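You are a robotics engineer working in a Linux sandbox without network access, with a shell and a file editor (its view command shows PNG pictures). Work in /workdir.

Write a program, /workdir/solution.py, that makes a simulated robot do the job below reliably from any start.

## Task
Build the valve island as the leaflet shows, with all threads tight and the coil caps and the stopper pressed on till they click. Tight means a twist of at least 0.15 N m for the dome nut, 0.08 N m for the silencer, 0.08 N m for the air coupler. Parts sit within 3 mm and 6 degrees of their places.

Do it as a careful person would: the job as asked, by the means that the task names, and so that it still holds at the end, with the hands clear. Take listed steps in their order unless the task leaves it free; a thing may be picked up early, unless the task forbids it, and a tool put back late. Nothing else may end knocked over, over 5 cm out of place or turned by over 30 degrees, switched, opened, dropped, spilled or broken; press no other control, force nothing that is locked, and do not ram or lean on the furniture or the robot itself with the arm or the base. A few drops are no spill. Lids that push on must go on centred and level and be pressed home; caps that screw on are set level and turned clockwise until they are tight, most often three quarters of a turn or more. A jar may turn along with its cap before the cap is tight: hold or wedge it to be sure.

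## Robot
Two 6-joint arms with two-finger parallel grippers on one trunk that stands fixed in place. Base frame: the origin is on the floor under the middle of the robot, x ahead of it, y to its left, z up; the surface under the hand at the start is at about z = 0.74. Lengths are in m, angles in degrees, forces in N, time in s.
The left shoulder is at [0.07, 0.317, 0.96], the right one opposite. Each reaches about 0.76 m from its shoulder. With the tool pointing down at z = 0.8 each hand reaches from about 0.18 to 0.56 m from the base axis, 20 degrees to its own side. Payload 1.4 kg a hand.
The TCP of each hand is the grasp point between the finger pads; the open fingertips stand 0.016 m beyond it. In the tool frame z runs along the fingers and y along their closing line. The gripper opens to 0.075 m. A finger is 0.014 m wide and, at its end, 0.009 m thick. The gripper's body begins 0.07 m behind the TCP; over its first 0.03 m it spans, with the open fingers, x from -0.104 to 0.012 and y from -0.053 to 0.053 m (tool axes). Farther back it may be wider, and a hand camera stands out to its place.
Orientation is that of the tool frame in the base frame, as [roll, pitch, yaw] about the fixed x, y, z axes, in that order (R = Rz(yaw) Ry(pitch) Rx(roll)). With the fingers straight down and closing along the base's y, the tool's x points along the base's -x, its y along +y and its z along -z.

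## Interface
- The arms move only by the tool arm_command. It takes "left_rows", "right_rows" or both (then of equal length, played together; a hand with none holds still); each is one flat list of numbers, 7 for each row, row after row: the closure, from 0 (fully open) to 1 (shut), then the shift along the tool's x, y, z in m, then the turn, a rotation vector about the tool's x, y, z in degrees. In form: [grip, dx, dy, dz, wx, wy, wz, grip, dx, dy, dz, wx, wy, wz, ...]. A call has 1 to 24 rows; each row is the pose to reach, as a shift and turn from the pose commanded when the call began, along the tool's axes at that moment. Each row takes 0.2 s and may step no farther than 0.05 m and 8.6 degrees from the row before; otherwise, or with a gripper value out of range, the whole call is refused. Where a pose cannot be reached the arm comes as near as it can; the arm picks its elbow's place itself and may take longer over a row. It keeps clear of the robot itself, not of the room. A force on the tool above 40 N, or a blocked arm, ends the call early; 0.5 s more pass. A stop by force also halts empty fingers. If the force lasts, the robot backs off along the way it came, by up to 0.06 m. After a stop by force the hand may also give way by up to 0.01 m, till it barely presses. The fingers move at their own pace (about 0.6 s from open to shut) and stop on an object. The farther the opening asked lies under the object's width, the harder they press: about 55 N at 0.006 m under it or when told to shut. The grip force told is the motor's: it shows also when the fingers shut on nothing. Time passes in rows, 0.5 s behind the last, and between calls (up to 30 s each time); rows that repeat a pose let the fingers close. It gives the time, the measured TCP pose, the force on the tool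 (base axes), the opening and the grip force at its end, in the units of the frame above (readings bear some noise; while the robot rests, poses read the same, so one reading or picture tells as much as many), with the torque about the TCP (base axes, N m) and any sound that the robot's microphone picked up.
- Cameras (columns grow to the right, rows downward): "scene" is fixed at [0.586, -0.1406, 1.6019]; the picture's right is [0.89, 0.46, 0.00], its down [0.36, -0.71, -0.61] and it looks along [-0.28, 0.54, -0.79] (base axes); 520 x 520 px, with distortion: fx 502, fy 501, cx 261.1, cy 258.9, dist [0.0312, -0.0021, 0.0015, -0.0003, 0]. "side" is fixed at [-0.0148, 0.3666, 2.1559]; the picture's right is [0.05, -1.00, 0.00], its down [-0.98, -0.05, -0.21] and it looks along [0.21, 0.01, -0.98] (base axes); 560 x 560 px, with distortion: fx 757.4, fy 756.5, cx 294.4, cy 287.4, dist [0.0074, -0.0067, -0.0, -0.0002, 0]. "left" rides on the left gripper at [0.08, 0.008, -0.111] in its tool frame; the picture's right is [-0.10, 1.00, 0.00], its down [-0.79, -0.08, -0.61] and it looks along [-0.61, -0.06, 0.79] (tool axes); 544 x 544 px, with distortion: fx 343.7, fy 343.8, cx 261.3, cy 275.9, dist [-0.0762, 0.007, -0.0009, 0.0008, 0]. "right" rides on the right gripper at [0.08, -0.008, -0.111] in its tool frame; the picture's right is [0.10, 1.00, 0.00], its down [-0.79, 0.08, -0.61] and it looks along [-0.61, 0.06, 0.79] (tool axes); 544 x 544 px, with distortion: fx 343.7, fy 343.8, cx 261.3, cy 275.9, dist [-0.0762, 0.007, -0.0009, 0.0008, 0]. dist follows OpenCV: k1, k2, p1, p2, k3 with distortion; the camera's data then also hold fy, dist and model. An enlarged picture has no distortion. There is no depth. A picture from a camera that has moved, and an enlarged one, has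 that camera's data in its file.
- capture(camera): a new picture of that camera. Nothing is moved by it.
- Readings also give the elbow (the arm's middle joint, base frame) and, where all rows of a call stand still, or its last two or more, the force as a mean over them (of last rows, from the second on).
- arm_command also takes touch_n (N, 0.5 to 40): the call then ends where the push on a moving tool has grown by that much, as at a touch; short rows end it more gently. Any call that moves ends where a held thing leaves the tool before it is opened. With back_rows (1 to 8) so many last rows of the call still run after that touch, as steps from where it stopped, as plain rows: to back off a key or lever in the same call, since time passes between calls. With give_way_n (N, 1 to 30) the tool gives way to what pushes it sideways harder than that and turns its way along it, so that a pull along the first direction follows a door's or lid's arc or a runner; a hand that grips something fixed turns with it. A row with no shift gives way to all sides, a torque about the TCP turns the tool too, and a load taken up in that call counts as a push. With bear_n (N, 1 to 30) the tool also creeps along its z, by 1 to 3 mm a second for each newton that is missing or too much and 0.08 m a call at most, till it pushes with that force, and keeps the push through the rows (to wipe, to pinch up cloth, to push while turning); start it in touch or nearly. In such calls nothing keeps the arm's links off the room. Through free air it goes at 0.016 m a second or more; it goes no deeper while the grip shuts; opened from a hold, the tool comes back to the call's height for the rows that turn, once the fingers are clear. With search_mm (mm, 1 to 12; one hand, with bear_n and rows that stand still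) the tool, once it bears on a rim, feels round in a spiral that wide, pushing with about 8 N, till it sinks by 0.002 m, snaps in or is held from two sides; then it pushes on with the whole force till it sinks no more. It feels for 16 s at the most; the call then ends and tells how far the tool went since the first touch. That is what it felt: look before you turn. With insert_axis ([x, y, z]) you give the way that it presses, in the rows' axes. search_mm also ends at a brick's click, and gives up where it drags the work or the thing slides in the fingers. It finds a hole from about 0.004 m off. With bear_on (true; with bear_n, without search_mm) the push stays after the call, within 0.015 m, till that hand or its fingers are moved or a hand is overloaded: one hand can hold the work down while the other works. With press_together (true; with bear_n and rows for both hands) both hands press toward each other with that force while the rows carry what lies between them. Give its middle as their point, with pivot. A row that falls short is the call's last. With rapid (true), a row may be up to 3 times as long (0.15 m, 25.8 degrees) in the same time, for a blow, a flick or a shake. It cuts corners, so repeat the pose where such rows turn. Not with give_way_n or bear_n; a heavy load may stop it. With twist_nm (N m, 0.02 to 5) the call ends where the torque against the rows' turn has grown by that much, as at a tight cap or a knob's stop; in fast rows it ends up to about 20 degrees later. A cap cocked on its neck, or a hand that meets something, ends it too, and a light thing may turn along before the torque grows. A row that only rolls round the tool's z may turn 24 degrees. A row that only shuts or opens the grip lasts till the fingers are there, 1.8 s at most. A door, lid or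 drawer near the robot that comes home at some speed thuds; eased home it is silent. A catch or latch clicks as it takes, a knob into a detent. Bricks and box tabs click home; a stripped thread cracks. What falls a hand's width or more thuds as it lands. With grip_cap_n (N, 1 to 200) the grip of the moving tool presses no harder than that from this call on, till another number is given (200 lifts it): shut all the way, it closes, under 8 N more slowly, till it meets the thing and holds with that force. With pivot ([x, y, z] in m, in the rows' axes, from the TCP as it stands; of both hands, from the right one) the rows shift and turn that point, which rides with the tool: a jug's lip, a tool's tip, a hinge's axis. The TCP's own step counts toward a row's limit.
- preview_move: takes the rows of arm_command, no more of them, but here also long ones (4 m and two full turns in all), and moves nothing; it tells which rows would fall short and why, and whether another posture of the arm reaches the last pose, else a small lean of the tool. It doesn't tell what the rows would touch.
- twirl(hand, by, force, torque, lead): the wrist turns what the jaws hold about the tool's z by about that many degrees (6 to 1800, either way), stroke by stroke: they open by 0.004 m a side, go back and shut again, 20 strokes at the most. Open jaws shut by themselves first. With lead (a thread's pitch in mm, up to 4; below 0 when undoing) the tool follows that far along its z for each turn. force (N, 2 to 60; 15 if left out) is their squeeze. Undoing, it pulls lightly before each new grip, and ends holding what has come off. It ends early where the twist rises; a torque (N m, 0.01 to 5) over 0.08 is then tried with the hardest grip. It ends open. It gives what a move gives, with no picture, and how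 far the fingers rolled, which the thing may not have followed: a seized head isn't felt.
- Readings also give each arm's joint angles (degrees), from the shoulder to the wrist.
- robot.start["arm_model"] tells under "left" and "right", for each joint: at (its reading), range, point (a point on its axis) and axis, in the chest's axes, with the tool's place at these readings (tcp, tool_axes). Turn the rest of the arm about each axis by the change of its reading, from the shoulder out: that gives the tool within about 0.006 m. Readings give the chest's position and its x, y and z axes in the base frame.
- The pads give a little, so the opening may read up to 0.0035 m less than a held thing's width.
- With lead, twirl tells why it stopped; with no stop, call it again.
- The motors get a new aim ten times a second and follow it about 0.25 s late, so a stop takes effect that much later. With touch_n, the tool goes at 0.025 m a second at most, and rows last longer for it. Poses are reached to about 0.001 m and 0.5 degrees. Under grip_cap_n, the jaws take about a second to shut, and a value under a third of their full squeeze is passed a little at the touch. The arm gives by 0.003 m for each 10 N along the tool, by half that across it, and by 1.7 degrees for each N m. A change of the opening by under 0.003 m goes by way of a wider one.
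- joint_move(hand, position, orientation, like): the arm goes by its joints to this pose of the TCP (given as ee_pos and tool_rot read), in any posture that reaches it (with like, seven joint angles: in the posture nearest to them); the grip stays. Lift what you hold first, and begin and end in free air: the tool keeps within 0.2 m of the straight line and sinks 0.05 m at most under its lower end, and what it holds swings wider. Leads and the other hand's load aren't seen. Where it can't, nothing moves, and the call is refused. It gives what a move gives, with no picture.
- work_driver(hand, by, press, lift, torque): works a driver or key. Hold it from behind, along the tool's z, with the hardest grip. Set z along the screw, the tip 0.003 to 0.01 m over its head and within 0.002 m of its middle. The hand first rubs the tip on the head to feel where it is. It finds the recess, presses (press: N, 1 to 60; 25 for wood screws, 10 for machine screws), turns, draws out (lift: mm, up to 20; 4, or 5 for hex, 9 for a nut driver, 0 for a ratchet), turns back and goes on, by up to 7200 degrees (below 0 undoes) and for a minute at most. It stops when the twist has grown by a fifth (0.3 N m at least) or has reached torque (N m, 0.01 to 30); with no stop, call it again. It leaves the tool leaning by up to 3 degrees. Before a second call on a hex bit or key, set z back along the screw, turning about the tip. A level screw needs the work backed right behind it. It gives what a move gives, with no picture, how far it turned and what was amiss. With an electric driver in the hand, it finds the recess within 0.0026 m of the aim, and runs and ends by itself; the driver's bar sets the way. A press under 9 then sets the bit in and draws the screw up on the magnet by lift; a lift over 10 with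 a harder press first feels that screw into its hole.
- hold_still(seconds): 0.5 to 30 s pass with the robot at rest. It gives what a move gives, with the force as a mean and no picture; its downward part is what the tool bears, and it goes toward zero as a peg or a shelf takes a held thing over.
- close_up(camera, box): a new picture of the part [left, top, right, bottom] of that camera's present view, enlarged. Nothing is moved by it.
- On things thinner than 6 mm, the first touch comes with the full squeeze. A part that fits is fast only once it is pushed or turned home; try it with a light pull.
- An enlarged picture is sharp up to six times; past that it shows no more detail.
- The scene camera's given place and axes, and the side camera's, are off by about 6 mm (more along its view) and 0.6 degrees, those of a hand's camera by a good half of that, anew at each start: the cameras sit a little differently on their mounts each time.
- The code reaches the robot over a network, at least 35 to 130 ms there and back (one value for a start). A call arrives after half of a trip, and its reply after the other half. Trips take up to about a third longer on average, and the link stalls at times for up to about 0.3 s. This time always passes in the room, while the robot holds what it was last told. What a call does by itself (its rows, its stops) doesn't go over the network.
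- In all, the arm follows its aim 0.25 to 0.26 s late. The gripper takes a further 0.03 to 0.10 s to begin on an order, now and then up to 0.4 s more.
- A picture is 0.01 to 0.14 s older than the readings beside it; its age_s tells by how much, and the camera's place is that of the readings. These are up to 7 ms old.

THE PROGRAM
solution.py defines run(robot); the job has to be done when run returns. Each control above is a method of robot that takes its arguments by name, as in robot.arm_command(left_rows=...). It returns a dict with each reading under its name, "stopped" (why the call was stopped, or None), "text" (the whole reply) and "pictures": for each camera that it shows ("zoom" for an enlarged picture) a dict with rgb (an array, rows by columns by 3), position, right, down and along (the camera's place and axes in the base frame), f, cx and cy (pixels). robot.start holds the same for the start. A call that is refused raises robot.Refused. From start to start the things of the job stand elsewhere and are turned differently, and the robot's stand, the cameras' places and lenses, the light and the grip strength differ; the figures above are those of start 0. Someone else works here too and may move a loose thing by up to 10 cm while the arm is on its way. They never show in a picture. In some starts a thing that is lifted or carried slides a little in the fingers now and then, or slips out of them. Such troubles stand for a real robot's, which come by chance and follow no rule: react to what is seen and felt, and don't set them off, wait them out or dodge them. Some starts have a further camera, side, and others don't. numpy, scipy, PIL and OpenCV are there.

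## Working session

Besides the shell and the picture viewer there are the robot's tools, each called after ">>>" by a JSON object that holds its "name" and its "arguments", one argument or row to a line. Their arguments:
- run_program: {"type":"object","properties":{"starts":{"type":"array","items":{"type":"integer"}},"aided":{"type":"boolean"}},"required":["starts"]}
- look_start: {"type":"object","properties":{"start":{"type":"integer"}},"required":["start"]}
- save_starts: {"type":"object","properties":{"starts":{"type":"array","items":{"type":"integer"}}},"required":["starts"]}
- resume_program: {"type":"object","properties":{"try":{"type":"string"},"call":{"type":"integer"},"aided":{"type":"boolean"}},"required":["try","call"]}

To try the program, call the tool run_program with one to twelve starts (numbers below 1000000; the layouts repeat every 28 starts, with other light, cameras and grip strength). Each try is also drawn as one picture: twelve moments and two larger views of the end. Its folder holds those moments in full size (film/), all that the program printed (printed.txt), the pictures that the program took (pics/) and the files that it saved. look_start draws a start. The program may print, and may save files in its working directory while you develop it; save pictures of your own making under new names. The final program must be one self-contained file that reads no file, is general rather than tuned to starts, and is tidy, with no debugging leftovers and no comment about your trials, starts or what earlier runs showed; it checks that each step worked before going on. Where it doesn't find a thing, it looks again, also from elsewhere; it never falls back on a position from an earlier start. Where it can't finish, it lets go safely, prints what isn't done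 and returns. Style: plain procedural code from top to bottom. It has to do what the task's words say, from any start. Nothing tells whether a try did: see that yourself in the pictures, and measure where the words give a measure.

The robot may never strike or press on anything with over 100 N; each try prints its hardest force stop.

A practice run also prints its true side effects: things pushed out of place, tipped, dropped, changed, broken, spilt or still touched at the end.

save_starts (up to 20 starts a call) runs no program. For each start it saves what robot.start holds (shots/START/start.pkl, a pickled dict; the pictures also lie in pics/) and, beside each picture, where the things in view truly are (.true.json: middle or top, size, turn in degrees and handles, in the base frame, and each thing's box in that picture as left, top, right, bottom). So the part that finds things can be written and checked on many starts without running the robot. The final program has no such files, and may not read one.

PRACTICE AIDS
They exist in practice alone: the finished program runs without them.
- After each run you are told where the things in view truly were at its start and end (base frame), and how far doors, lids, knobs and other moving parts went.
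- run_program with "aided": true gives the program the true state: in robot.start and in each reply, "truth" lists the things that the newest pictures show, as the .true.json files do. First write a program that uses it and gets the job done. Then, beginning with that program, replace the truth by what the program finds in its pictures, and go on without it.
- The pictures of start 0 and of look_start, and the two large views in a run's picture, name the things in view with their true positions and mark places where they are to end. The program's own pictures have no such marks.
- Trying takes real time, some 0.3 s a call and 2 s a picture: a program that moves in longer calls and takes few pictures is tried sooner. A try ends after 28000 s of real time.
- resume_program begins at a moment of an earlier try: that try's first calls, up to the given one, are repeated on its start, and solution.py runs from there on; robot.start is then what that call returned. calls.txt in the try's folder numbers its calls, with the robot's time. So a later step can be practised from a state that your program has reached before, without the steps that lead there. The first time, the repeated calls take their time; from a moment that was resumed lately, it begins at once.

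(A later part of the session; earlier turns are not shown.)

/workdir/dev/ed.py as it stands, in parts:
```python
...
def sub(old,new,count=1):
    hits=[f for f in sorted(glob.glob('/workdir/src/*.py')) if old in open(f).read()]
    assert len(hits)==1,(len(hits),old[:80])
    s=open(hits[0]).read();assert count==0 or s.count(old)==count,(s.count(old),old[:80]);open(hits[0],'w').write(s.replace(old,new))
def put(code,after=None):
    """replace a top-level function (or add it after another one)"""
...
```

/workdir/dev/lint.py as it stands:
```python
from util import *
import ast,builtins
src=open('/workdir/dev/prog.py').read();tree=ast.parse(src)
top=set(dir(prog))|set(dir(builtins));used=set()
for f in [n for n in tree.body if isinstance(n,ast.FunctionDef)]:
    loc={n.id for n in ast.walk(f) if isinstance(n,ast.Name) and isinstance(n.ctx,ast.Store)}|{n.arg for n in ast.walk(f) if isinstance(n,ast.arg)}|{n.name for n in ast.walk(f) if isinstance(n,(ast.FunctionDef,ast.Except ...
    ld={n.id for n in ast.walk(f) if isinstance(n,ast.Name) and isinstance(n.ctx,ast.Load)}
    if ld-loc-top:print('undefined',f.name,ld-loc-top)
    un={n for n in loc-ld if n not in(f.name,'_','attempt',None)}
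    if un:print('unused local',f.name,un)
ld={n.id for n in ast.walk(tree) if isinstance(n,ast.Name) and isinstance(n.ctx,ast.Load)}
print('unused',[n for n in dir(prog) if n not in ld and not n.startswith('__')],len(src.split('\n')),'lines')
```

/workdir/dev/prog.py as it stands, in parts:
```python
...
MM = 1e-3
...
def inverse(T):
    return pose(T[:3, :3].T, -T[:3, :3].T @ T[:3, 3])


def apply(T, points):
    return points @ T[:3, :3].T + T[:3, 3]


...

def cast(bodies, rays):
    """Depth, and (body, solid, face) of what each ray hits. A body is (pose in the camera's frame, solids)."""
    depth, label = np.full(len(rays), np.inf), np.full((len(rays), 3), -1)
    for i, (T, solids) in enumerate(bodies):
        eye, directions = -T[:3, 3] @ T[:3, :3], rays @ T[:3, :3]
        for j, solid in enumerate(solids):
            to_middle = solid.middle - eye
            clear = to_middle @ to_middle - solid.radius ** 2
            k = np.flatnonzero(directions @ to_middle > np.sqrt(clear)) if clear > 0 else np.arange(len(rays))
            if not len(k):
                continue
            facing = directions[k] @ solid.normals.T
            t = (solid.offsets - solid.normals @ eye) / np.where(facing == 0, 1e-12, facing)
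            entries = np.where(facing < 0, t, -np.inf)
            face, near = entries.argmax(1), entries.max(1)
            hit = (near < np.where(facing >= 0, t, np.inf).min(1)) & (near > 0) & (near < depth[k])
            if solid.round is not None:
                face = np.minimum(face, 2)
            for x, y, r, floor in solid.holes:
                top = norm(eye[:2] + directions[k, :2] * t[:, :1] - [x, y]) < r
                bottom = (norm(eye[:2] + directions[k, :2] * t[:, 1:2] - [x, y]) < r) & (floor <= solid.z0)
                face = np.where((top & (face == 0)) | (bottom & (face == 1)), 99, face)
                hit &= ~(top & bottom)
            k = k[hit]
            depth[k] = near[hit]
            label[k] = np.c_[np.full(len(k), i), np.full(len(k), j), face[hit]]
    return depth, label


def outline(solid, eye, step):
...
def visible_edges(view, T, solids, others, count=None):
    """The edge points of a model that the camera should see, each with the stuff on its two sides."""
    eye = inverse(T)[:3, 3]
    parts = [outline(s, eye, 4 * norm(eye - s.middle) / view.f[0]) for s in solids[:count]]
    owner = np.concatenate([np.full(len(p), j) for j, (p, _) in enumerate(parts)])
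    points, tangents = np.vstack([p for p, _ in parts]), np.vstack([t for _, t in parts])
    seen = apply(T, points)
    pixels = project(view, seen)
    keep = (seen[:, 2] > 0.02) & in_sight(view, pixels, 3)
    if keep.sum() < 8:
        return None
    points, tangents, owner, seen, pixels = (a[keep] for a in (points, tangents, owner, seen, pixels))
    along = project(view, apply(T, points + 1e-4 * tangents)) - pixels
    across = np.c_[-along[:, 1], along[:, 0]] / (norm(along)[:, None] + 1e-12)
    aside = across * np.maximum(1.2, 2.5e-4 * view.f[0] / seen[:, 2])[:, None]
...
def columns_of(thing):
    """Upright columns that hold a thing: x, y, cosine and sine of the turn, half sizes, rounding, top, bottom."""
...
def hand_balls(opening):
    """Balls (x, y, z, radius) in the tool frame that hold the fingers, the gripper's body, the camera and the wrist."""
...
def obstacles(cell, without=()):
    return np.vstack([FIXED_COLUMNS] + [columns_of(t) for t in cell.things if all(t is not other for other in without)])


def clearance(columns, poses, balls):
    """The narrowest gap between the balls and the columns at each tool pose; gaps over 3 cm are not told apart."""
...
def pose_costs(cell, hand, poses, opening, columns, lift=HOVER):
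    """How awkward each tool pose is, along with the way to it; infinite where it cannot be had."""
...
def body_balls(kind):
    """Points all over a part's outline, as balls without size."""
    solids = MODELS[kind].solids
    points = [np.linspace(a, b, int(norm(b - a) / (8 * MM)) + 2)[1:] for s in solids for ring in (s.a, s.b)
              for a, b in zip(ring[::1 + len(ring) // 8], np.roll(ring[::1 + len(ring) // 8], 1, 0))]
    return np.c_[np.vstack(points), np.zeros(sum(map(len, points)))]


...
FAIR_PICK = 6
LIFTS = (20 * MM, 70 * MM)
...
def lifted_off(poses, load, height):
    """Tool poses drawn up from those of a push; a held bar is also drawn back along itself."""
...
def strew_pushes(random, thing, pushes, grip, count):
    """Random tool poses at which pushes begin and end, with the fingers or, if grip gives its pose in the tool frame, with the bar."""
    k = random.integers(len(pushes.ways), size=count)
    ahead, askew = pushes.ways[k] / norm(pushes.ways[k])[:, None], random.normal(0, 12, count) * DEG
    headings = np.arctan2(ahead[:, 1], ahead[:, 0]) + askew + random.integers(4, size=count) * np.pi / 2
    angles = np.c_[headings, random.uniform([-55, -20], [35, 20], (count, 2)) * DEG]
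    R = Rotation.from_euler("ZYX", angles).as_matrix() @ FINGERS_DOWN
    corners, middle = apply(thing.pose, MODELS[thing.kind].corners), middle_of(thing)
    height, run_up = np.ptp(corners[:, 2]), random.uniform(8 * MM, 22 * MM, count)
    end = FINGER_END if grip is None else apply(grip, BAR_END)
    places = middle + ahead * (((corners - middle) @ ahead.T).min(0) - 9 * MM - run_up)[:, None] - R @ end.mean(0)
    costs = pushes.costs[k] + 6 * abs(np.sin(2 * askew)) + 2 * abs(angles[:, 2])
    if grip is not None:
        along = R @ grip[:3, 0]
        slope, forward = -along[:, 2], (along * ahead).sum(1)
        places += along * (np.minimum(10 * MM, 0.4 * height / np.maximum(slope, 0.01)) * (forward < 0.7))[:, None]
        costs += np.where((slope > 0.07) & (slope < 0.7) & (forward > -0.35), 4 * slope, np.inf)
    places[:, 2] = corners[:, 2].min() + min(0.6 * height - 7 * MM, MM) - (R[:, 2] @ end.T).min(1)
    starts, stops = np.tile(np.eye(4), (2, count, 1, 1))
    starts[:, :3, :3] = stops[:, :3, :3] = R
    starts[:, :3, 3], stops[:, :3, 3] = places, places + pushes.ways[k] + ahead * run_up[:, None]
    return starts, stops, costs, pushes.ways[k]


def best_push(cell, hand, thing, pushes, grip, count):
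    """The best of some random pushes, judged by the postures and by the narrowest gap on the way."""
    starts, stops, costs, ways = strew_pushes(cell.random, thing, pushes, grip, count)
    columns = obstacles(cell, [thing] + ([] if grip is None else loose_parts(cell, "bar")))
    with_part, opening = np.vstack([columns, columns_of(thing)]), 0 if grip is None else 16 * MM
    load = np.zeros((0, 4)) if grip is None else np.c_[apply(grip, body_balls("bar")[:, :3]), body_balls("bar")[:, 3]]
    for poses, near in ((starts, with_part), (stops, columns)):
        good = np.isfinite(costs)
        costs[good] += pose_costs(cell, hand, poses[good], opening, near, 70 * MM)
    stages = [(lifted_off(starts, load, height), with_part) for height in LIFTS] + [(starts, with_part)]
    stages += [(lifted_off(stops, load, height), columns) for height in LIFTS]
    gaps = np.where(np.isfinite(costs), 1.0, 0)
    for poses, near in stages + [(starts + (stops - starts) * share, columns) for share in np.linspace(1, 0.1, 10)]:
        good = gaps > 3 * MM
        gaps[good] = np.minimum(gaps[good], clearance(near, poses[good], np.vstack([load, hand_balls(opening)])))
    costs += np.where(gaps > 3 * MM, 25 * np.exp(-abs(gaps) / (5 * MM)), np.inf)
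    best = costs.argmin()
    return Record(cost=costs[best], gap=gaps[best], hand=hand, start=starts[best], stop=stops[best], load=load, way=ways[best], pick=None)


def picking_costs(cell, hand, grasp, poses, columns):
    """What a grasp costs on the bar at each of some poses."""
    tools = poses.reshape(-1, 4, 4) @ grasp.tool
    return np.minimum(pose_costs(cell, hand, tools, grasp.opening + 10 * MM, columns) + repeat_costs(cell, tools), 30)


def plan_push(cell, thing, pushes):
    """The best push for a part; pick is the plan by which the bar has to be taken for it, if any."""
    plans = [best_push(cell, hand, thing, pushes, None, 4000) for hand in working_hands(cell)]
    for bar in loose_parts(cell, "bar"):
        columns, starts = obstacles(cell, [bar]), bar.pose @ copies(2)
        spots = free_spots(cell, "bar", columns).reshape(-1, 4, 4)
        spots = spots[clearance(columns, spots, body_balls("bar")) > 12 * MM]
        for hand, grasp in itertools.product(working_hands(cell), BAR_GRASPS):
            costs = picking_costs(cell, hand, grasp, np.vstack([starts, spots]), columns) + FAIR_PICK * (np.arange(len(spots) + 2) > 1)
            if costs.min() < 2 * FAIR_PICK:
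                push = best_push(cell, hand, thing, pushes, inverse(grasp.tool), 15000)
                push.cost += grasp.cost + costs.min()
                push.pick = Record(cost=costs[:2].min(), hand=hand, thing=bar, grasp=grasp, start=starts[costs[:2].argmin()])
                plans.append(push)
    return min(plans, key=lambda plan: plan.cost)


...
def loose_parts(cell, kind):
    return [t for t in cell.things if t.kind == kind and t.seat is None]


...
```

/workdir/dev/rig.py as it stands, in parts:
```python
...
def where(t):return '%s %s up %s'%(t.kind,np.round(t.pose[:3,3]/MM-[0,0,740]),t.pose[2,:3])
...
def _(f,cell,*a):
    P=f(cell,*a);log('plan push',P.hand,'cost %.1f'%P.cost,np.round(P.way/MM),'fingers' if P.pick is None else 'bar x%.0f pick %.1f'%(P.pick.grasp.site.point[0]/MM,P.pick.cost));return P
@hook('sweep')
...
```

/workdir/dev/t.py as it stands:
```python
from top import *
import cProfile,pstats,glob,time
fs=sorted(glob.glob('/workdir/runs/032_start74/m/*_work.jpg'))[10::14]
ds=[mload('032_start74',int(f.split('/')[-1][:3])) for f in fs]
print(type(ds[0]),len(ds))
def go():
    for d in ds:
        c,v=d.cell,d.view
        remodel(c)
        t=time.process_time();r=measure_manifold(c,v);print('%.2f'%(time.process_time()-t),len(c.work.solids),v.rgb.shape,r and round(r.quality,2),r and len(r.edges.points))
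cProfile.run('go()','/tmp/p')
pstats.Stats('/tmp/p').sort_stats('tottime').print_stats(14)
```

```bash
cd /workdir; cat src/a_geometry.py; sed -n 1,95p src/b_shapes.py
```

```text
"""Builds the valve island with two soft arms, guided by the cameras on the hands.

The program calibrates each arm against the manifold, finds the parts by matching
solid models to its pictures, plans grasps that suit both the pick and the fit,
and checks each part on the manifold before it goes on to the next.
"""
import functools
import itertools
import time
from types import SimpleNamespace as Record

import cv2
import numpy as np
from scipy.spatial import ConvexHull
from scipy.spatial.transform import Rotation

MM = 1e-3
DEG = np.pi / 180
TABLE = 0.74
UP = np.array([0.0, 0.0, 1.0])


# ---------------------------------------------------------------- poses

def turn(axis, angle):
    """Rotation about the x (0), y (1) or z (2) axis."""
    c, s = np.cos(angle), np.sin(angle)
    if axis == 0:
        return np.array([[1, 0, 0], [0, c, -s], [0, s, c]])
    if axis == 1:
        return np.array([[c, 0, s], [0, 1, 0], [-s, 0, c]])
    return np.array([[c, -s, 0], [s, c, 0], [0, 0, 1]])


def pose(R=np.eye(3), p=(0, 0, 0)):
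    T = np.eye(4)
    T[:3, :3] = R
    T[:3, 3] = p
    return T


def inverse(T):
    return pose(T[:3, :3].T, -T[:3, :3].T @ T[:3, 3])


def apply(T, points):
    return points @ T[:3, :3].T + T[:3, 3]


def shift(x):
    """The pose for a shift and a rotation vector."""
    return pose(cv2.Rodrigues(np.array(x[3:6], float))[0], x[:3])


def unshift(T):
    return np.concatenate([T[:3, 3], Rotation.from_matrix(T[:3, :3]).as_rotvec()])


def moved(T, step):
    return pose(T[:3, :3], T[:3, 3] + step)


def spun(T, angle, centre=None):
    """T turned about the vertical through centre."""
    centre = T[:3, 3] if centre is None else centre
    R = turn(2, angle)
    return pose(R @ T[:3, :3], centre + R @ (T[:3, 3] - centre))


def norm(v):
    return np.sqrt((np.asarray(v) ** 2).sum(-1))


def slope(function, x, columns=None):
    """Jacobian of a function by finite differences."""
    base = function(x)
    J = np.zeros((len(base), len(x)))
    for k in range(len(x)) if columns is None else columns:
        step = x.copy()
        step[k] += 1e-5
        J[:, k] = (function(step) - base) / 1e-5
    return J


def spread_about(T, centre, doubt):
    """The covariance, in a pose's own frame, of shifts along the base axes and turns about them through centre."""
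    own = inverse(T) @ pose(p=centre)
    A = slope(lambda x: unshift(own @ shift(x) @ inverse(own)), np.zeros(6)) * doubt
    return A @ A.T


# ---------------------------------------------------------------- the arms

SIDE = {"left": 1, "right": -1}
LOWEST = np.array([-125, -80, 21, -84, -84, -118]) * DEG
HIGHEST = np.array([125, 115, 170, 84, 84, 118]) * DEG
STIFFNESS = np.array([80.0, 80, 80, 10, 10, 10])
FINGERS_DOWN = np.diag([-1.0, 1, -1])
UPPER_ARM = 0.264
FOREARM = np.array([0.245, 0, 0.06])
WRIST = 0.0741
WRIST_TO_TCP = np.array([-0.044, 0, -0.1662])
FULL_OPENING = 0.075
STRETCHED = 45 * DEG


def shoulder(hand):
    return np.array([0.06, 0.3 * SIDE[hand], 0.96])


def linkage(hand, q):
    """The TCP's pose, and each joint's axis and a point on it."""
    heading = turn(2, q[0])
    upper = heading @ turn(1, q[1])
    fore = upper @ turn(1, q[2] - np.pi / 2)
    pitch = fore @ turn(1, q[3] - np.pi / 2)
    roll = pitch @ turn(0, q[4]) @ turn(2, q[5])
    p0 = shoulder(hand)
    p1 = p0 + heading[:, 0] * 0.02
    p2 = p1 + upper[:, 2] * UPPER_ARM
    p3 = p2 + fore @ FOREARM
    p4 = p3 - pitch[:, 2] * WRIST
    axes = np.array([UP, heading[:, 1], heading[:, 1], heading[:, 1], pitch[:, 0], roll[:, 2]])
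    return pose(roll @ FINGERS_DOWN, p4 + roll @ WRIST_TO_TCP), axes, np.array([p0, p1, p2, p3, p4, p4])


def forward(hand, q):
    return linkage(hand, q)[0]


def jacobian(hand, q):
    T, axes, points = linkage(hand, q)
    return np.vstack([np.cross(axes, T[:3, 3] - points).T, axes.T])


def backward(hand, T):
    """Joint angles for one TCP pose or for many; the elbow is straight where it is out of reach."""
    R = T[..., :3, :3] @ FINGERS_DOWN
    wrist = T[..., :3, 3] - R @ WRIST_TO_TCP - shoulder(hand)
    heading = np.arctan2(wrist[..., 1], wrist[..., 0])
    c, s = np.cos(heading)[..., None], np.sin(heading)[..., None]
    ahead, across = c * R[..., 0, :] + s * R[..., 1, :], c * R[..., 1, :] - s * R[..., 0, :]
    pitch = np.arctan2(ahead[..., 2], R[..., 2, 2])
    out = np.hypot(wrist[..., 0], wrist[..., 1]) - 0.02 + WRIST * np.sin(pitch)
    up = wrist[..., 2] + WRIST * np.cos(pitch)
    fore = norm(FOREARM)
    bend = np.arccos(np.clip((out ** 2 + up ** 2 - UPPER_ARM ** 2 - fore ** 2) / (2 * UPPER_ARM * fore), -1, 1))
    lift = np.arctan2(out, up) - np.arctan2(fore * np.sin(bend), UPPER_ARM + fore * np.cos(bend))
    elbow = bend + np.arctan2(FOREARM[2], FOREARM[0])
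    return np.stack([heading, lift, elbow, pitch + np.pi - lift - elbow,
                     -np.arcsin(np.clip(across[..., 2], -1, 1)), np.arctan2(across[..., 0], across[..., 1])], -1)


def bent(q, elbow):
    """Postures with the elbow at another angle, and the hand drawn in or out accordingly."""
    return q + (elbow - q[..., 2:3]) * np.array([0, -0.49, 1, -0.51, 0, 0])


def weight_torque(q):
    """Torque of the arm's own weight on each joint, for one posture or for many."""
    lift, fore, pitch = q[..., 1], q[..., 1] + q[..., 2] - np.pi / 2, q[..., 1] + q[..., 2] + q[..., 3] - np.pi
    wrist = 0.147 * np.cos(pitch) - np.sin(pitch) * (1.02 + 0.55 * np.cos(q[..., 4]))
    elbow = wrist + 20.6 * (FOREARM[0] * np.cos(fore) + FOREARM[2] * np.sin(fore))
    return np.stack([0 * lift, elbow + 8.16 * np.sin(lift), elbow, wrist,
                     -0.55 * np.sin(q[..., 4]) * np.cos(pitch), 0 * lift], -1)


def joints_read(reply, hand):
    q, side = np.array(reply[hand + "_joint angles"]) * DEG, SIDE[hand]
    return np.array([-side * q[0], q[1], q[3], q[4], side * (q[5] - np.pi / 2), side * q[6]])


# ---------------------------------------------------------------- solid models (given in mm)

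def circle(n, phase=0.0):
    angle = phase + np.arange(n) * 2 * np.pi / n
    return np.c_[np.cos(angle), np.sin(angle)]


def prism(lower, upper, z0, z1, stuff, holes=(), round_=None):
    """A convex solid between two outlines. A hole is (x, y, radius, height of its floor)."""
    a = np.c_[lower, np.full(len(lower), z0)] * MM
    b = np.c_[upper, np.full(len(upper), z1)] * MM
    sides = np.cross(np.roll(a, -1, 0) - a, b - a)
    sides /= norm(sides)[:, None]
    corners = np.vstack([a, b])
    middle = corners.mean(0)
    return Record(a=a, b=b, z0=z0 * MM, z1=z1 * MM, stuff=stuff, round=round_, corners=corners, middle=middle,
                  normals=np.vstack([UP, -UP, sides]), offsets=np.r_[z1 * MM, -z0 * MM, (sides * a).sum(1)],
                  holes=np.array(holes, float).reshape(-1, 4) * MM, radius=norm(corners - middle).max())


def rectangle(x0, x1, y0, y1):
    return np.array([[x0, y0], [x1, y0], [x1, y1], [x0, y1]], float)


def block(x0, x1, y0, y1, z0, z1, stuff, holes=()):
    return prism(rectangle(x0, x1, y0, y1), rectangle(x0, x1, y0, y1), z0, z1, stuff, holes)


def cone(r0, r1, z0, z1, stuff, at=(0, 0), bore=None):
    rim = circle(20) * 1.006
    holes = [(*at, *bore)] if bore else ()
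    return prism(at + rim * r0, at + rim * r1, z0, z1, stuff, holes, np.array([*at, r0, r1]) * MM)


def hexagon(across_flats, z0, z1, stuff):
    outline = circle(6) * across_flats / np.sqrt(3)
    return prism(outline, outline, z0, z1, stuff)


def placed(solid, T):
    """A solid moved by a pose that keeps it upright."""
    a, b = apply(T, solid.a) / MM, apply(T, solid.b) / MM
    holes = np.insert(apply(T, solid.holes[:, [0, 1, 3]]), 2, solid.holes[:, 2], 1) / MM
    round_ = None if solid.round is None else np.r_[apply(T, solid.middle)[:2], solid.round[2:]]
    return prism(a[:, :2], b[:, :2], a[0, 2], b[0, 2], solid.stuff, holes, round_)


def model(solids, sign=(), symmetry=1, lying=()):
    """sign: the stuffs that betray the thing; lying: the own directions that may point up, besides z."""
    corners = np.vstack([s.corners for s in solids])
    middle = (corners.min(0) + corners.max(0)) / 2
    parting = np.zeros((len(solids), len(solids), 4))
    for (i, a), (j, b) in itertools.permutations(enumerate(solids), 2):
        normals, offsets = np.vstack([a.normals, -b.normals]), np.r_[a.offsets, -b.offsets]
        k = ((b.corners @ normals.T).min(0) - (a.corners @ normals.T).max(0)).argmax()
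        parting[i, j] = *normals[k], offsets[k]
    rims = [(i, np.c_[(x, y) + r * circle(12), np.full(12, z)], z == s.z1)
            for i, s in enumerate(solids) for x, y, r, floor in s.holes
            for z in (s.z1, s.z0)[:1 + (floor <= s.z0)] if r > 0]
    return Record(solids=solids, sign=sign, symmetry=symmetry, lying=np.array(lying, float).reshape(-1, 3),
                  corners=corners, middle=middle, radius=norm(corners - middle).max(), parting=parting, rims=rims,
                  points=np.vstack([corners] + [rim for _, rim, _ in rims]),
                  ends=np.cumsum([0] + [len(s.corners) for s in solids] + [12] * len(rims)))


PLATE = 24
STATIONS = (-46, 0, 46)
STUDS = ((-80, -12), (80, -12))
VENTS = ((118, -22), (118, 22))
AIR_IN = (-118, -22)
FITTING = (-118, 22)
ROUND = 0
THREADED = ("nut", "silencer", "coupler")

MODELS = {
    "manifold": model(
        [block(-135, 135, -42, 42, 0, PLATE, "alu",
               [(x, y, 2.5, PLATE - 1) for x in STATIONS for y in (-20, -12, -4)]
               + [(x, y, 5, PLATE - 10) for x, y in (*VENTS, AIR_IN)]),
         block(-60, 60, 25, 41, PLATE, PLATE + 2, "alu")]
        + [cone(2.45, tip, low, high, "steel", (x, y)) for x in STATIONS for y in (-30, 6)
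           for tip, low, high in ((2.45, PLATE, 34.7), (1.25, 34.7, 36))]
        + [cone(*sizes, "steel", at) for at in STUDS for sizes in ((6, 6, PLATE, 56), (2.9, 2.9, 56, 69.8), (2.9, 2, 69.8, 72.2))]
        + [cone(7.7, 7.7, PLATE, 35.5, "brass", FITTING), cone(7.8, 7.8, 35.5, 37.5, "blue", FITTING, (4.25, 36))],
        sign=["blue"]),
    "gasket": model(
        [block(-12, 12, -24, 24, 0, 3, "green",
               [(0, y, 2.95, 0) for y in (-18, 18)] + [(0, y, 2.2, 0) for y in (-8, 0, 8)])],
        sign=["green"], symmetry=2),
    "valve": model(
        [block(-11, 11, -24, 24, 0, 30, "white"), block(-11, 11, 24, 50, 0, 11.8, "blue"),
         cone(4.4, 4.4, 11.8, 46.8, "brass", (0, 37)), cone(4.4, 3.4, 46.8, 48, "brass", (0, 37))],
        sign=["blue", "brass"], lying=[(1, 0, 0), (-1, 0, 0), (0, 1, 0)]),
```

```bash
cd /workdir; cp -r src src_bak8; cat dev/ed.py; cat > dev/e.py <<'E'
from ed import *
put('''
def norm(v):
    return np.sqrt(np.einsum("...i,...i", v, v))
''')
put('''
def unshift(T):
    sine = np.array([T[2, 1] - T[1, 2], T[0, 2] - T[2, 0], T[1, 0] - T[0, 1]]) / 2
    angle = np.arctan2(norm(sine), (T[0, 0] + T[1, 1] + T[2, 2] - 1) / 2)
    turning = sine * (angle / max(norm(sine), 1e-15)) if angle < 3 else Rotation.from_matrix(T[:3, :3]).as_rotvec()
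    return np.concatenate([T[:3, 3], turning])
''')
put('''
def cast(bodies, rays):
    """Depth, and (body, solid, face) of what each ray hits. A body is (pose in the camera's frame, solids)."""
    depth, label = np.full(len(rays), np.inf), np.full((len(rays), 3), -1)
    for i, (T, solids) in enumerate(bodies):
        eye, directions = -T[:3, 3] @ T[:3, :3], rays @ T[:3, :3]
        for j, solid in enumerate(solids):
            to_middle = solid.middle - eye
            clear = to_middle @ to_middle - solid.radius ** 2
            k = np.flatnonzero(directions @ to_middle > np.sqrt(clear)) if clear > 0 else np.arange(len(rays))
            if not len(k):
                continue
            facing = solid.normals @ directions[k].T + 1e-15
            t = (solid.offsets - solid.normals @ eye)[:, None] / facing
            entries = np.where(facing < 0, t, -np.inf)
            near = entries.max(0)
            hit = np.flatnonzero((near < np.where(facing >= 0, t, np.inf).min(0)) & (near > 0) & (near < depth[k]))
            k, near, face = k[hit], near[hit], entries[:, hit].argmax(0)
            if solid.round is not None:
                face = np.minimum(face, 2)
            if len(solid.holes):
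                ends = eye[:2] + directions[k, :2] * t[:2, hit, None]
                top, bottom = norm(ends[:, None] - solid.holes[:, None, :2]) < solid.holes[:, 2:3]
                bottom &= solid.holes[:, 3:] <= solid.z0
                face = np.where((top.any(0) & (face == 0)) | (bottom.any(0) & (face == 1)), 99, face)
                k, near, face = (a[~(top & bottom).any(0)] for a in (k, near, face))
            depth[k], label[k, :2], label[k, 2] = near, (i, j), face
    return depth, label
''')
put('''
def divided(counts):
    """For lines that are cut into so many pieces each: the line of each piece, and the share of it that lies before that."""
    line = np.repeat(np.arange(len(counts)), counts)
    return line, (np.arange(len(line)) - (np.cumsum(counts) - counts)[line]) / counts[line]
''','cast')
put('''
def outline(solids, eye, spacing):
    """Points on all lines of some solids that may show as edges, about an angle apart, with their tangents and their solids."""
    lines, circles = [], []
    for j, solid in enumerate(solids):
        if solid.round is None:
            a, b = solid.a.tolist(), solid.b.tolist()
            lines += [(j, *p, *q) for k in range(len(a)) for p, q in ((a[k - 1], a[k]), (b[k - 1], b[k]), (a[k], b[k]))]
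        else:
            x, y, r0, r1 = solid.round
            circles += [(j, x, y, solid.z0, r0), (j, x, y, solid.z1, r1)]
            at_eye = r0 + (r1 - r0) * (eye[2] - solid.z0) / (solid.z1 - solid.z0)
            half = math.acos(min(max(at_eye / (math.hypot(eye[0] - x, eye[1] - y) + 1e-9), -0.999), 0.999))
            for side in (-half, half):
                c, s = (f(math.atan2(eye[1] - y, eye[0] - x) + side) for f in (math.cos, math.sin))
                lines.append((j, x + r0 * c, y + r0 * s, solid.z0, x + r1 * c, y + r1 * s, solid.z1))
        circles += [(j, x, y, z, r) for x, y, r, floor in solid.holes.tolist() for z in (solid.z1, solid.z0)[:1 + (floor <= solid.z0)]]
    lines, circles = np.array(lines), np.array(circles).reshape(-1, 5)
    steps = spacing * norm(eye - np.array([solid.middle for solid in solids]))
    spans = lines[:, 4:] - lines[:, 1:4]
    counts = np.maximum(norm(spans) / steps[lines[:, 0].astype(int)], 1).astype(int)
    i, share = divided(counts)
    k, turns = divided(np.maximum(2 * np.pi * circles[:, 4] / steps[circles[:, 0].astype(int)], 10).astype(int))
    rim = np.stack([np.cos(2 * np.pi * turns), np.sin(2 * np.pi * turns), 0 * turns], -1)
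    return (np.vstack([lines[i, 1:4] + spans[i] * (share + 0.5 / counts[i])[:, None], circles[k, 1:4] + circles[k, 4:] * rim]),
            np.vstack([spans[i] / norm(spans[i])[:, None], rim[:, [1, 0, 2]] * [-1, 1, 0]]), np.r_[lines[i, 0], circles[k, 0]].astype(int))
''')
sub('''    eye = inverse(T)[:3, 3]
    parts = [outline(s, eye, 4 * norm(eye - s.middle) / view.f[0]) for s in solids[:count]]
    owner = np.concatenate([np.full(len(p), j) for j, (p, _) in enumerate(parts)])
    points, tangents = np.vstack([p for p, _ in parts]), np.vstack([t for _, t in parts])
''','''    points, tangents, owner = outline(solids[:count], inverse(T)[:3, 3], 4 / view.f[0])
''')
sub('import itertools\n','import itertools\nimport math\n')
E
cd dev; python e.py; python lint.py; cd ..; OMP_NUM_THREADS=1 python dev/t.py 2>&1 | cut -c1-150; sed -n 118,156p src/b_shapes.py
```

```text
import glob,re
def sub(old,new,count=1):
    hits=[f for f in sorted(glob.glob('/workdir/src/*.py')) if old in open(f).read()]
    assert len(hits)==1,(len(hits),old[:80])
    s=open(hits[0]).read();assert count==0 or s.count(old)==count,(s.count(old),old[:80]);open(hits[0],'w').write(s.replace(old,new))
def put(code,after=None):
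    """replace a top-level function (or add it after another one)"""
    code=code.strip('\n')+'\n';name=re.match(r'def (\w+)',code).group(1)
    for f in sorted(glob.glob('/workdir/src/*.py')):
        s=open(f).read();m=re.search(r'^def %s\(.*?(?=\n\n\n\S|\Z)'%(after or name),s,re.S|re.M)
        if m:
            old=m.group(0);tail='\n' if old.endswith('\n') else ''
            new=(old.rstrip('\n')+'\n\n\n' if after else '')+code.rstrip('\n')+tail
            open(f,'w').write(s[:m.start()]+new+s[m.end():]);return
    raise Exception('no '+name)
def drop(name):
    for f in sorted(glob.glob('/workdir/src/*.py')):
        s=open(f).read();m=re.search(r'\n\n^def %s\(.*?(?:\n(?=\n\n\S)|\Z)'%name,s,re.S|re.M)
        if m:open(f,'w').write(s[:m.start()]+s[m.end():]);return
    raise Exception('no '+name)
unused ['run'] 3106 lines
<class 'types.SimpleNamespace'> 12
0.18 22 (544, 544, 3) 0.84 583
0.18 24 (544, 544, 3) 0.81 759
0.18 29 (544, 544, 3) 0.79 891
0.15 38 (544, 544, 3) 0.8 733
0.56 38 (544, 544, 3) 0.77 927
0.75 38 (544, 544, 3) 0.71 937
0.18 38 (544, 544, 3) 0.61 663
0.24 44 (544, 544, 3) 0.63 1054
0.28 48 (544, 544, 3) 0.67 1221
1.31 50 (544, 544, 3) 0.64 494
1.19 50 (544, 544, 3) 0.64 408
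0.58 50 (544, 544, 3) 0.74 524
Mon Dec 21 19:55:51 2026    /tmp/p

         1791224 function calls (1791207 primitive calls) in 7.641 seconds

   Ordered by: internal time
   List reduced from 260 to 14 due to restriction <14>

   ncalls  tottime  percall  cumtime  percall filename:lineno(function)
      129    0.956    0.007    1.380    0.011 /workdir/dev/prog.py:593(cast)
    57003    0.665    0.000    0.665    0.000 {method 'reduce' of 'numpy.ufunc' objects}
       12    0.538    0.045    1.619    0.135 /workdir/dev/prog.py:224(model)
      129    0.283    0.002    1.312    0.010 /workdir/dev/prog.py:685(find_steps)
      387    0.258    0.001    0.258    0.001 {remap}
      129    0.252    0.002    0.413    0.003 /workdir/dev/prog.py:628(outline)
       43    0.195    0.005    4.171    0.097 /workdir/dev/prog.py:705(fit_edges)
   133906    0.186    0.000    0.186    0.000 {built-in method numpy.array}
     9618    0.184    0.000    0.184    0.000 {built-in method numpy._core._multiarray_umath.c_einsum}
     3240    0.131    0.000    0.322    0.000 /workdir/dev/prog.py:115(linkage)
     2447    0.128    0.000    0.241    0.000 /workdir/dev/prog.py:422(project)
     4740    0.115    0.000    0.115    0.000 /workdir/dev/prog.py:47(apply)


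        [cone(3.9, 3.9, 0, 11, "red"), cone(7.5, 7.5, 11, 26, "red")],
        sign=["red"], symmetry=ROUND, lying=[(0, 1, 0), (0, 0, -1)]),
    "long rest": model(
        [block(-64, 64, -20, 20, 0, 6, "wood")] + [block(x, x + 8, -20, 20, 6, 14, "wood") for x in (-64, 56)],
        sign=["wood"], symmetry=2),
    "wide rest": model(
        [block(-60, 60, -25, 25, 0, 6, "wood")] + [block(x, x + 8, -25, 25, 6, 12, "wood") for x in (-60, -4, 52)],
        sign=["wood"], symmetry=2),
    "holder": model(
        [block(-96, 96, -20, 20, 0, 16, "slate", [(x, 0, 5, 5) for x in (-76.5, -25.5, 25.5, 76.5)])],
        sign=["slate"], symmetry=2),
    "driver": model(
        [cone(6.7, 6.7, 0, 26, "steel"), cone(3.8, 3.8, 26, 127, "steel"), cone(11.5, 12.5, 127, 149, "green"),
         cone(12.5, 16.3, 149, 175, "rubber"), cone(16.3, 16.7, 175, 211, "rubber"), cone(16.7, 11.5, 211, 229, "green")],
        sign=["rubber"], symmetry=ROUND, lying=[(0, 1, -0.055)]),
    "leaflet": model(
        [prism(rectangle(-211, 211, 0, 220), rectangle(-211, 211, 150, 152), 0, 260, "white")],
        sign=["white"]),
}


def finger(side, width):
    """One finger in the tool frame, from its tip back to the carriage."""
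    sections = [(15.3, -6, 5.6, 0, 1.9), (0, -14, 6.2, 0.5, 5.8), (-12, -27, 6.6, 1, 10),
                (-28, -47, 7.2, 1.6, 15.5), (-44, -95, 8, 2.2, 21), (-54, -95, 8.5, 2.6, 24), (-72, -95, 8.5, 2.6, 24)]
    outlines = [rectangle(x0, x1, *sorted(side * (width / 2 / MM + np.array([y0, y1]))))
                for _, x0, x1, y0, y1 in sections]
    return [prism(outlines[k + 1], outlines[k], sections[k + 1][0], sections[k][0], "black")
            for k in range(len(sections) - 1)]


def gripper(width):
    """The solids of the gripper that its own camera sees; the fingertips come first."""
    near, far = finger(1, width), finger(-1, width)
    carriage = block(-2, 9, -width / 2 / MM - 24, width / 2 / MM + 24, -76, -62, "black")
    return [near[0], far[0], *near[1:], *far[1:], carriage, block(-104, 12, -54, 54, -200, -72, "black")]


PLATFORM_TILES = [model([block(x, x + 85, y, y + 87, 793, 869, "black")]) for x in (-85, 0, 85) for y in range(-435, 435, 87)]
```

```bash
cd /workdir; sed -n 1,39p src/e_calibration.py; grep -n "linkage(\|arm_balls(" src/*.py | cut -c1-170
```

```text
# ---------------------------------------------------------------- where the arms and the work truly are
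#
# One Kalman filter holds the errors of both arms and their cameras, the manifold's place,
# and the pose of the one part being handled (in the base frame, or in the tool's once it is held).

OFFSET, FLEX, SLACK, MOUNT, DRIFT, JITTER = (slice(k, k + 6) for k in range(0, 36, 6))
STAND = slice(36, 39)
ARM_STATE = {"left": slice(0, 39), "right": slice(39, 78)}
MANIFOLD, PART = slice(78, 81), slice(81, 87)
DRIFT_SIZE = np.array([0.08, 0.08, 0.1, 0.15, 0.15, 0.15]) * DEG
JITTER_SIZE = 0.045 * DEG
ARM_DOUBT = np.r_[np.array([0.8, 0.8, 0.8, 2.5, 2, 2.5]) * DEG, np.array([0.01, 0.1, 0.15, 0.6, 0.6, 0.01]) * DEG, np.full(6, 0.05 * DEG),
                  np.full(3, 2.5 * MM), np.full(3, 0.35 * DEG), DRIFT_SIZE, np.full(6, JITTER_SIZE), np.array([2, 2, 2.5]) * MM]
ARM_USUAL = np.r_[np.zeros(12), np.array([0.1, 0.08, 0.05, 0.05, 0.08, 0.08]) * DEG, np.zeros(21)]


def camera_mount(hand):
    """The camera's nominal pose in the tool frame."""
    side = SIDE[hand]
    R = np.array([[-0.0974 * side, -0.7869, -0.6094], [0.9952, -0.077 * side, -0.0597 * side], [0, -0.6123, 0.7906]])
    u, _, vt = np.linalg.svd(R)
    return pose(u @ vt, [0.0804, 0.0078 * side, -0.1114])


def first_doubt(hand):
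    """The covariance of an arm's errors: whatever its joints are off by, its TCP is about right when it stands straight ahead."""
    ties = np.eye(len(ARM_DOUBT))
    ties[STAND, OFFSET] = -jacobian(hand, np.array([0, 20, 90, 70, 0, 0]) * DEG)[:3]
    return ties @ np.diag(ARM_DOUBT) ** 2 @ ties.T


def joint_error(x, hand, q, lean):
    """True joint angles less those read; lean tells which way each joint last turned."""
    own = x[ARM_STATE[hand]]
    return own[OFFSET] + own[FLEX] * weight_torque(q) - own[SLACK] * lean + own[DRIFT] + own[JITTER]


src/a_geometry.py:115:def linkage(hand, q):
src/a_geometry.py:132:    return linkage(hand, q)[0]
src/a_geometry.py:136:    T, axes, points = linkage(hand, q)
src/h_looking.py:18:        centres, radii = arm_balls(hand, arm.q)
src/i_routes.py:23:def arm_balls(hand, q):
src/i_routes.py:25:    T, _, (base, lift, elbow, wrist, _, _) = linkage(hand, q)
src/i_routes.py:67:        T, _, (base, lift, elbow, *_) = linkage(hand, q)
src/i_routes.py:81:    forearms = np.array([arm_balls(hand, q)[0][8:15] for q in postures])
```

```bash
cd /workdir; cat > dev/e.py <<'E'
from ed import *
put('''
def best_push(cell, hand, thing, pushes, grip, count):
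    """The best of some random pushes, judged by the postures and by the narrowest gap on the way."""
    many, best = strew_pushes(cell.random, thing, pushes, grip, count), Record(cost=np.inf)
    columns = obstacles(cell, [thing] + ([] if grip is None else loose_parts(cell, "bar")))
    with_part, opening = np.vstack([columns, columns_of(thing)]), 0 if grip is None else 16 * MM
    load = np.zeros((0, 4)) if grip is None else np.c_[apply(grip, body_balls("bar")[:, :3]), body_balls("bar")[:, 3]]
    for k in np.array_split(np.argsort(many.costs), count // 500):
        starts, stops, costs = many.starts[k], many.stops[k], many.costs[k]
        if costs[0] + 2.5 >= best.cost:
            break
        for poses, near in ((starts, with_part), (stops, columns)):
            good = costs < best.cost
            costs[good] += pose_costs(cell, hand, poses[good], opening, near, 70 * MM)
        stages = [(lifted_off(starts, load, height), with_part) for height in LIFTS] + [(starts, with_part)]
        stages += [(lifted_off(stops, load, height), columns) for height in LIFTS]
        gaps = np.where(costs < best.cost, 1.0, 0)
        for poses, near in stages + [(starts + (stops - starts) * share, columns) for share in np.linspace(1, 0.1, 10)]:
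            good = gaps > 3 * MM
            gaps[good] = np.minimum(gaps[good], clearance(near, poses[good], np.vstack([load, hand_balls(opening)])))
        costs += np.where(gaps > 3 * MM, 25 * np.exp(-abs(gaps) / (5 * MM)), np.inf)
        i = costs.argmin()
        if costs[i] < best.cost:
            best = Record(cost=costs[i], hand=hand, start=starts[i], stop=stops[i], load=load, way=many.ways[k[i]], pick=None)
    return best
''')
sub("return starts, stops, costs, pushes.ways[k]","return Record(starts=starts, stops=stops, costs=costs, ways=pushes.ways[k])")
sub("            if costs.min() < 2 * FAIR_PICK:","            if costs.min() < 2 * FAIR_PICK and grasp.cost + costs.min() + pushes.costs.min() + 3 < min(plan.cost for plan in plans):")
E
cd dev; python e.py; python lint.py; cd ..; sed -i "s/P=f(cell,\*a);log('plan push',P.hand,/P=f(cell,*a)\n    if P.cost==np.inf:log('no push');return P\n    log('plan push',P.hand,/" dev/rig.py; for s in 70 82; do echo == $s; grep -E "WORK push|PUSHED|plan push|SWEEP|MISHAP|no plan|OPENED" runs/032_start$s/log.txt | cut -c1-170 | head -32; done; cat dev/top.py | cut -c1-250
```

```text
unused ['run'] 3120 lines
== 70
[54 92/204/38] OPENED
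[193 330/531/72] MISHAP RuntimeError('stopped in row 8 (left hand): the held thing left the tool; the commanded pose is now the measured one') in ['fetch', 'enter', 'arri
[238 402/685/97] WORK push nut [726.   6.  -0.] up [0. 0. 1.]
[238 402/733/109] plan push left cost 33.1 [ -6. -45.   0.] bar x-68 pick 0.3
[246 429/762/114] SWEEP cost 23.3 [ -4. -30.   0.] tilt 42 slope 6
[265 463/822/123] PUSHED True ['nut [728.  -5.  -0.] up [0. 0. 1.]', 'nut [ 568. -177.   -0.] up [0. 0. 1.]']
[265 463/829/125] WORK push nut [728.  -5.  -0.] up [0. 0. 1.]
[265 463/863/136] plan push left cost 34.1 [-16. 119.   0.] bar x-68 pick 0.0
[277 502/898/141] SWEEP cost 25.9 [ -4. -30.   0.] tilt 34 slope 15
[296 537/954/151] PUSHED True ['nut [732. -15.  -0.] up [0. 0. 1.]', 'nut [ 568. -177.   -0.] up [0. 0. 1.]']
[296 537/960/153] WORK push nut [732. -15.  -0.] up [0. 0. 1.]
[296 537/998/166] plan push left cost 38.5 [ -0. -45.   0.] bar x-68 pick 0.0
[308 578/1025/170] SWEEP cost 26.2 [ -6. -45.   0.] tilt 43 slope 6
[327 612/1090/181] PUSHED True ['nut [741. -18.  -0.] up [0. 0. 1.]', 'nut [ 568. -177.   -0.] up [0. 0. 1.]']
[327 612/1094/183] WORK push nut [741. -18.  -0.] up [0. 0. 1.]
[327 612/1127/195] plan push right cost 55.7 [-8. 59.  0.] bar x-68 pick 30.0
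[341 669/1287/247] PUSHED True ['nut [741. -18.  -0.] up [0. 0. 1.]', 'nut [ 568. -177.   -0.] up [0. 0. 1.]']
[341 669/1292/249] WORK push nut [741. -18.  -0.] up [0. 0. 1.]
[341 669/1324/261] plan push right cost 46.9 [-10. -74.   0.] bar x-68 pick 30.0
[354 718/1434/302] PUSHED True ['nut [741. -18.  -0.] up [0. 0. 1.]', 'nut [ 568. -177.   -0.] up [0. 0. 1.]']
[354 718/1438/304] WORK push nut [741. -18.  -0.] up [0. 0. 1.]
[354 718/1466/314] plan push right cost 48.0 [ -16. -119.    0.] bar x-68 pick 30.0
[367 769/1625/365] PUSHED True ['nut [741. -18.  -0.] up [0. 0. 1.]', 'nut [ 568. -177.   -0.] up [0. 0. 1.]']
[367 769/1628/367] WORK push nut [741. -18.  -0.] up [0. 0. 1.]
[367 769/1651/377] plan push right cost 45.6 [ -4. -30.   0.] bar x-68 pick 1.9
[377 803/1684/383] SWEEP cost 33.6 [-14. 104.   0.] tilt 36 slope 13
[395 840/1745/392] PUSHED True ['nut [747.  -6.  -0.] up [0. 0. 1.]', 'nut [ 564. -183.    7.] up [-0.    0.97  0.24]']
[395 840/1750/394] WORK push nut [747.  -6.  -0.] up [0. 0. 1.]
[395 840/1794/407] plan push left cost inf [-10. -74.   0.] fingers
[395 840/1794/407] PUSHED False ['nut [747.  -6.  -0.] up [0. 0. 1.]', 'nut [ 564. -183.    7.] up [-0.    0.97  0.24]']
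[640 1479/3232/606] no plan 
[640 1479/3237/607] WORK push nut [747.  -6.  -0.] up [0. 0. 1.]
== 82
[76 187/331/60] OPENED
[159 374/682/129] MISHAP RuntimeError('the fingers missed the gasket') in ['fetch', 'take', 'shut_on']
[238 539/983/191] MISHAP RuntimeError('the valve is not in the fingers as it was') in ['fetch', 'take', 'find_in_hand']
from plan2 import *
COL=dict(manifold=(170,170,170),gasket=(0,160,0),valve=(255,120,0),bar=(0,0,0),nut=(0,160,200),coil=(90,0,90),cap=(0,120,255),silencer=(60,90,160),coupler=(120,120,0),stopper=(0,0,255),driver=(80,200,120),holder=(130,110,100),leaflet=(235,235,235))
S=430
def px(p):p=np.atleast_2d(p);return np.c_[(0.7-p[:,1])*S,(0.86-p[:,0])*S]
def outline(im,pts,col,th=-1):
    h=cv2.convexHull((px(pts)*16).astype(np.int32))
    cv2.fillConvexPoly(im,h,col,cv2.LINE_AA,4) if th<0 else cv2.polylines(im,[h],True,col,th,cv2.LINE_AA,4)
def top(cell,title=''):
    im=np.full((int(.8*S),int(1.3*S),3),255,np.uint8)
    outline(im,np.array([[x,y] for x in(0,.168) for y in(-.434,.434)]),(225,225,255))
    for h in SIDE:
        for r in(.55,.68):cv2.circle(im,tuple(px(shoulder(h))[0].astype(int)),int(r*S),(210,230,210),1,cv2.LINE_AA)
    for t in sorted(cell.things,key=lambda t:t.kind in WANTED):
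        for s in MODELS[t.kind].solids:outline(im,apply(t.pose,s.corners),COL.get(t.kind,(150,200,230)))
    cv2.putText(im,title,(4,18),0,.6,(0,0,0),2);return im
def tile(ims,n,name):
    ims=ims+[ims[0]*0]*(-len(ims)%n);cv2.imwrite(name,np.vstack([np.hstack([np.pad(i,((1,1),(1,1),(0,0))) for i in ims[k:k+n]]) for k in range(0,len(ims),n)]))
if __name__=='__main__':tile([top(load(int(k)),k) for k in sys.argv[1:]],3,'/workdir/dev/top.png')
```

```bash
cd /workdir; python dev/sm.py 032 | cut -c1-260; OMP_NUM_THREADS=1 python dev/top.py 0 2 6 14 26 3; tail -5 runs/032_start82/log.txt | cut -c1-200
```

```text
032_start56 t=973/3230/654  open119 gas(e3) gas(e2) gas(r13 !123 the fingers missed the gasket<fetch,take> s r12 e2) val val(e2) val(r6) bar nut(15x2306) | push s s.. !446 no grasp is open on a nut<> s !456 no grasp is open on a nut<> s !465 no grasp is open o
032_start58 t=3719/6902/1070  open174 gas gas gas(s s..) val val(r4) val(r6 e2) bar nut(!505 the fingers missed the nut<screw_in,grip_seated> s 19x2352) nut(r10 s 15x1938) coi(r5 !701 the coil is not in the fingers as it was<fetch,put_aside> !705 the coil is n
032_start66 t=2326/6992/3113  open124 gas(!68 stopped in row 13 (left hand): the held thing <arrive,travel> !70 the gasket is not in the fingers as it was<free_hands,put_aside> s !95 the gasket has slid too far in the fingers<fetch> s e2) gas(s !154 stopped in
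032_start68 t=3001/5234/672  open101 gas(e3) gas gas(r10 s s r12 s s r15 s s r17) val val(r5) val(r6) bar(r8 !306 stopped in row 4 (right hand): the held thing <take,glide> s e2) nut(16x2317) nut(16x2140) coi coi(r5) coi(r11 !715 stopped in row 7 (right hand):
032_start70 t=1492/3588/711  open92 gas gas gas val(e2) val val(r9 !193 stopped in row 8 (left hand): the held thing l<arrive,travel> s..) bar(s s..) nut(r12 s 26x2311) | push !640 no grasp is open on a nut<> s !648 no grasp is open on a nut<> s !655 no grasp 
032_start73 t=5472/8501/1543  open94 gas gas gas(s s.. !157 the gasket has slid too far in the fingers<fetch> s s e5 !218 the manifold is not where it was<check_seat> s) val val val bar(e4 !348 the bar does not sit right<> s !421 the bar does not go onto its s
032_start74 t=2437/4341/462  open60 gas gas(e3) gas(r17) val(r6) val(r5 e3) val(r8 e2) bar nut(e2 15x2306) nut(s e2 13x2123) coi coi coi(r5) cap(e2) cap(e2) cap sil(13x1079) sil(r37 r9 9x1083) cou(10x1081) sto(e3) 
032_start76 t=103/248/44  
032_start77 t=2801/5047/661  open97 gas gas(r11) gas(r12 e2) val val(r5) val(r9) bar(r15 !275 the fingers missed the bar<fetch,take> s r12 !308 the fingers missed the bar<fetch,take> s r13 !339 the fingers missed the bar<fetch,take> s r14 r12 !383 the fingers 
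032_start79 t=2457/4517/505  open98 gas gas(e4) gas val val val(r6) bar(r12) nut(e2 20x2322) nut(r9 s 22x2161) coi coi(r7) coi(r7) cap cap(e2) cap sil(14x1082) sil(r9 10x1077) cou(13x1076) sto 
032_start81 t=2511/4868/619  open124 gas gas(e3) gas val val val(r7) bar(r14) nut(20x2314) nut(r12 s e4 21x2125) coi(r6) coi coi cap(e4) cap cap | silencer !942 the fingers are held up on their way down<screw_in,grip_seated> s !978 the fingers are held up on t
032_start82 t=1761/5019/1594  open187 gas(e4) gas(r15 s r15) gas(r19 !159 the fingers missed the gasket<fetch,take> s r20) val val(r15 !238 the valve is not in the fingers as it was<fetch,take> s r15) | valve s s.. r14 s.. r16 s r14 r14 s r14 r5 s r15 r7 s r16
[574 1749/5006/1590]   measure 178 valve FAIL q 0.20 sup 99 strain -1.0 moved [0. 0. 0.] [0. 0. 0.]
[575 1749/5015/1594] STOCK 30 right gone [] new ['valve [ 255. -114.   11.] up [-1. -0. -0.]'] missing {}
[576 1756/5017/1594]   drive right 4  err [-1.28 -0.45  0.33] dq [ 0.14 -0.45  0.36 -0.04 -0.1  -0.28] F [ 0.3 -0.1 -0.4] Mz 0.02 w 31.0 z 126.9 
[577 1761/5019/1594]   drive right 15  err [-3.43  3.88 11.05] dq [-0.6 -0.7 -1.9  2.3 -0.3  0.4] F [-0.9 -0.3 -0.1] Mz -0.01 w 31.0 z 277.0 T
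[577 1761/5019/1594] end rss 439
```

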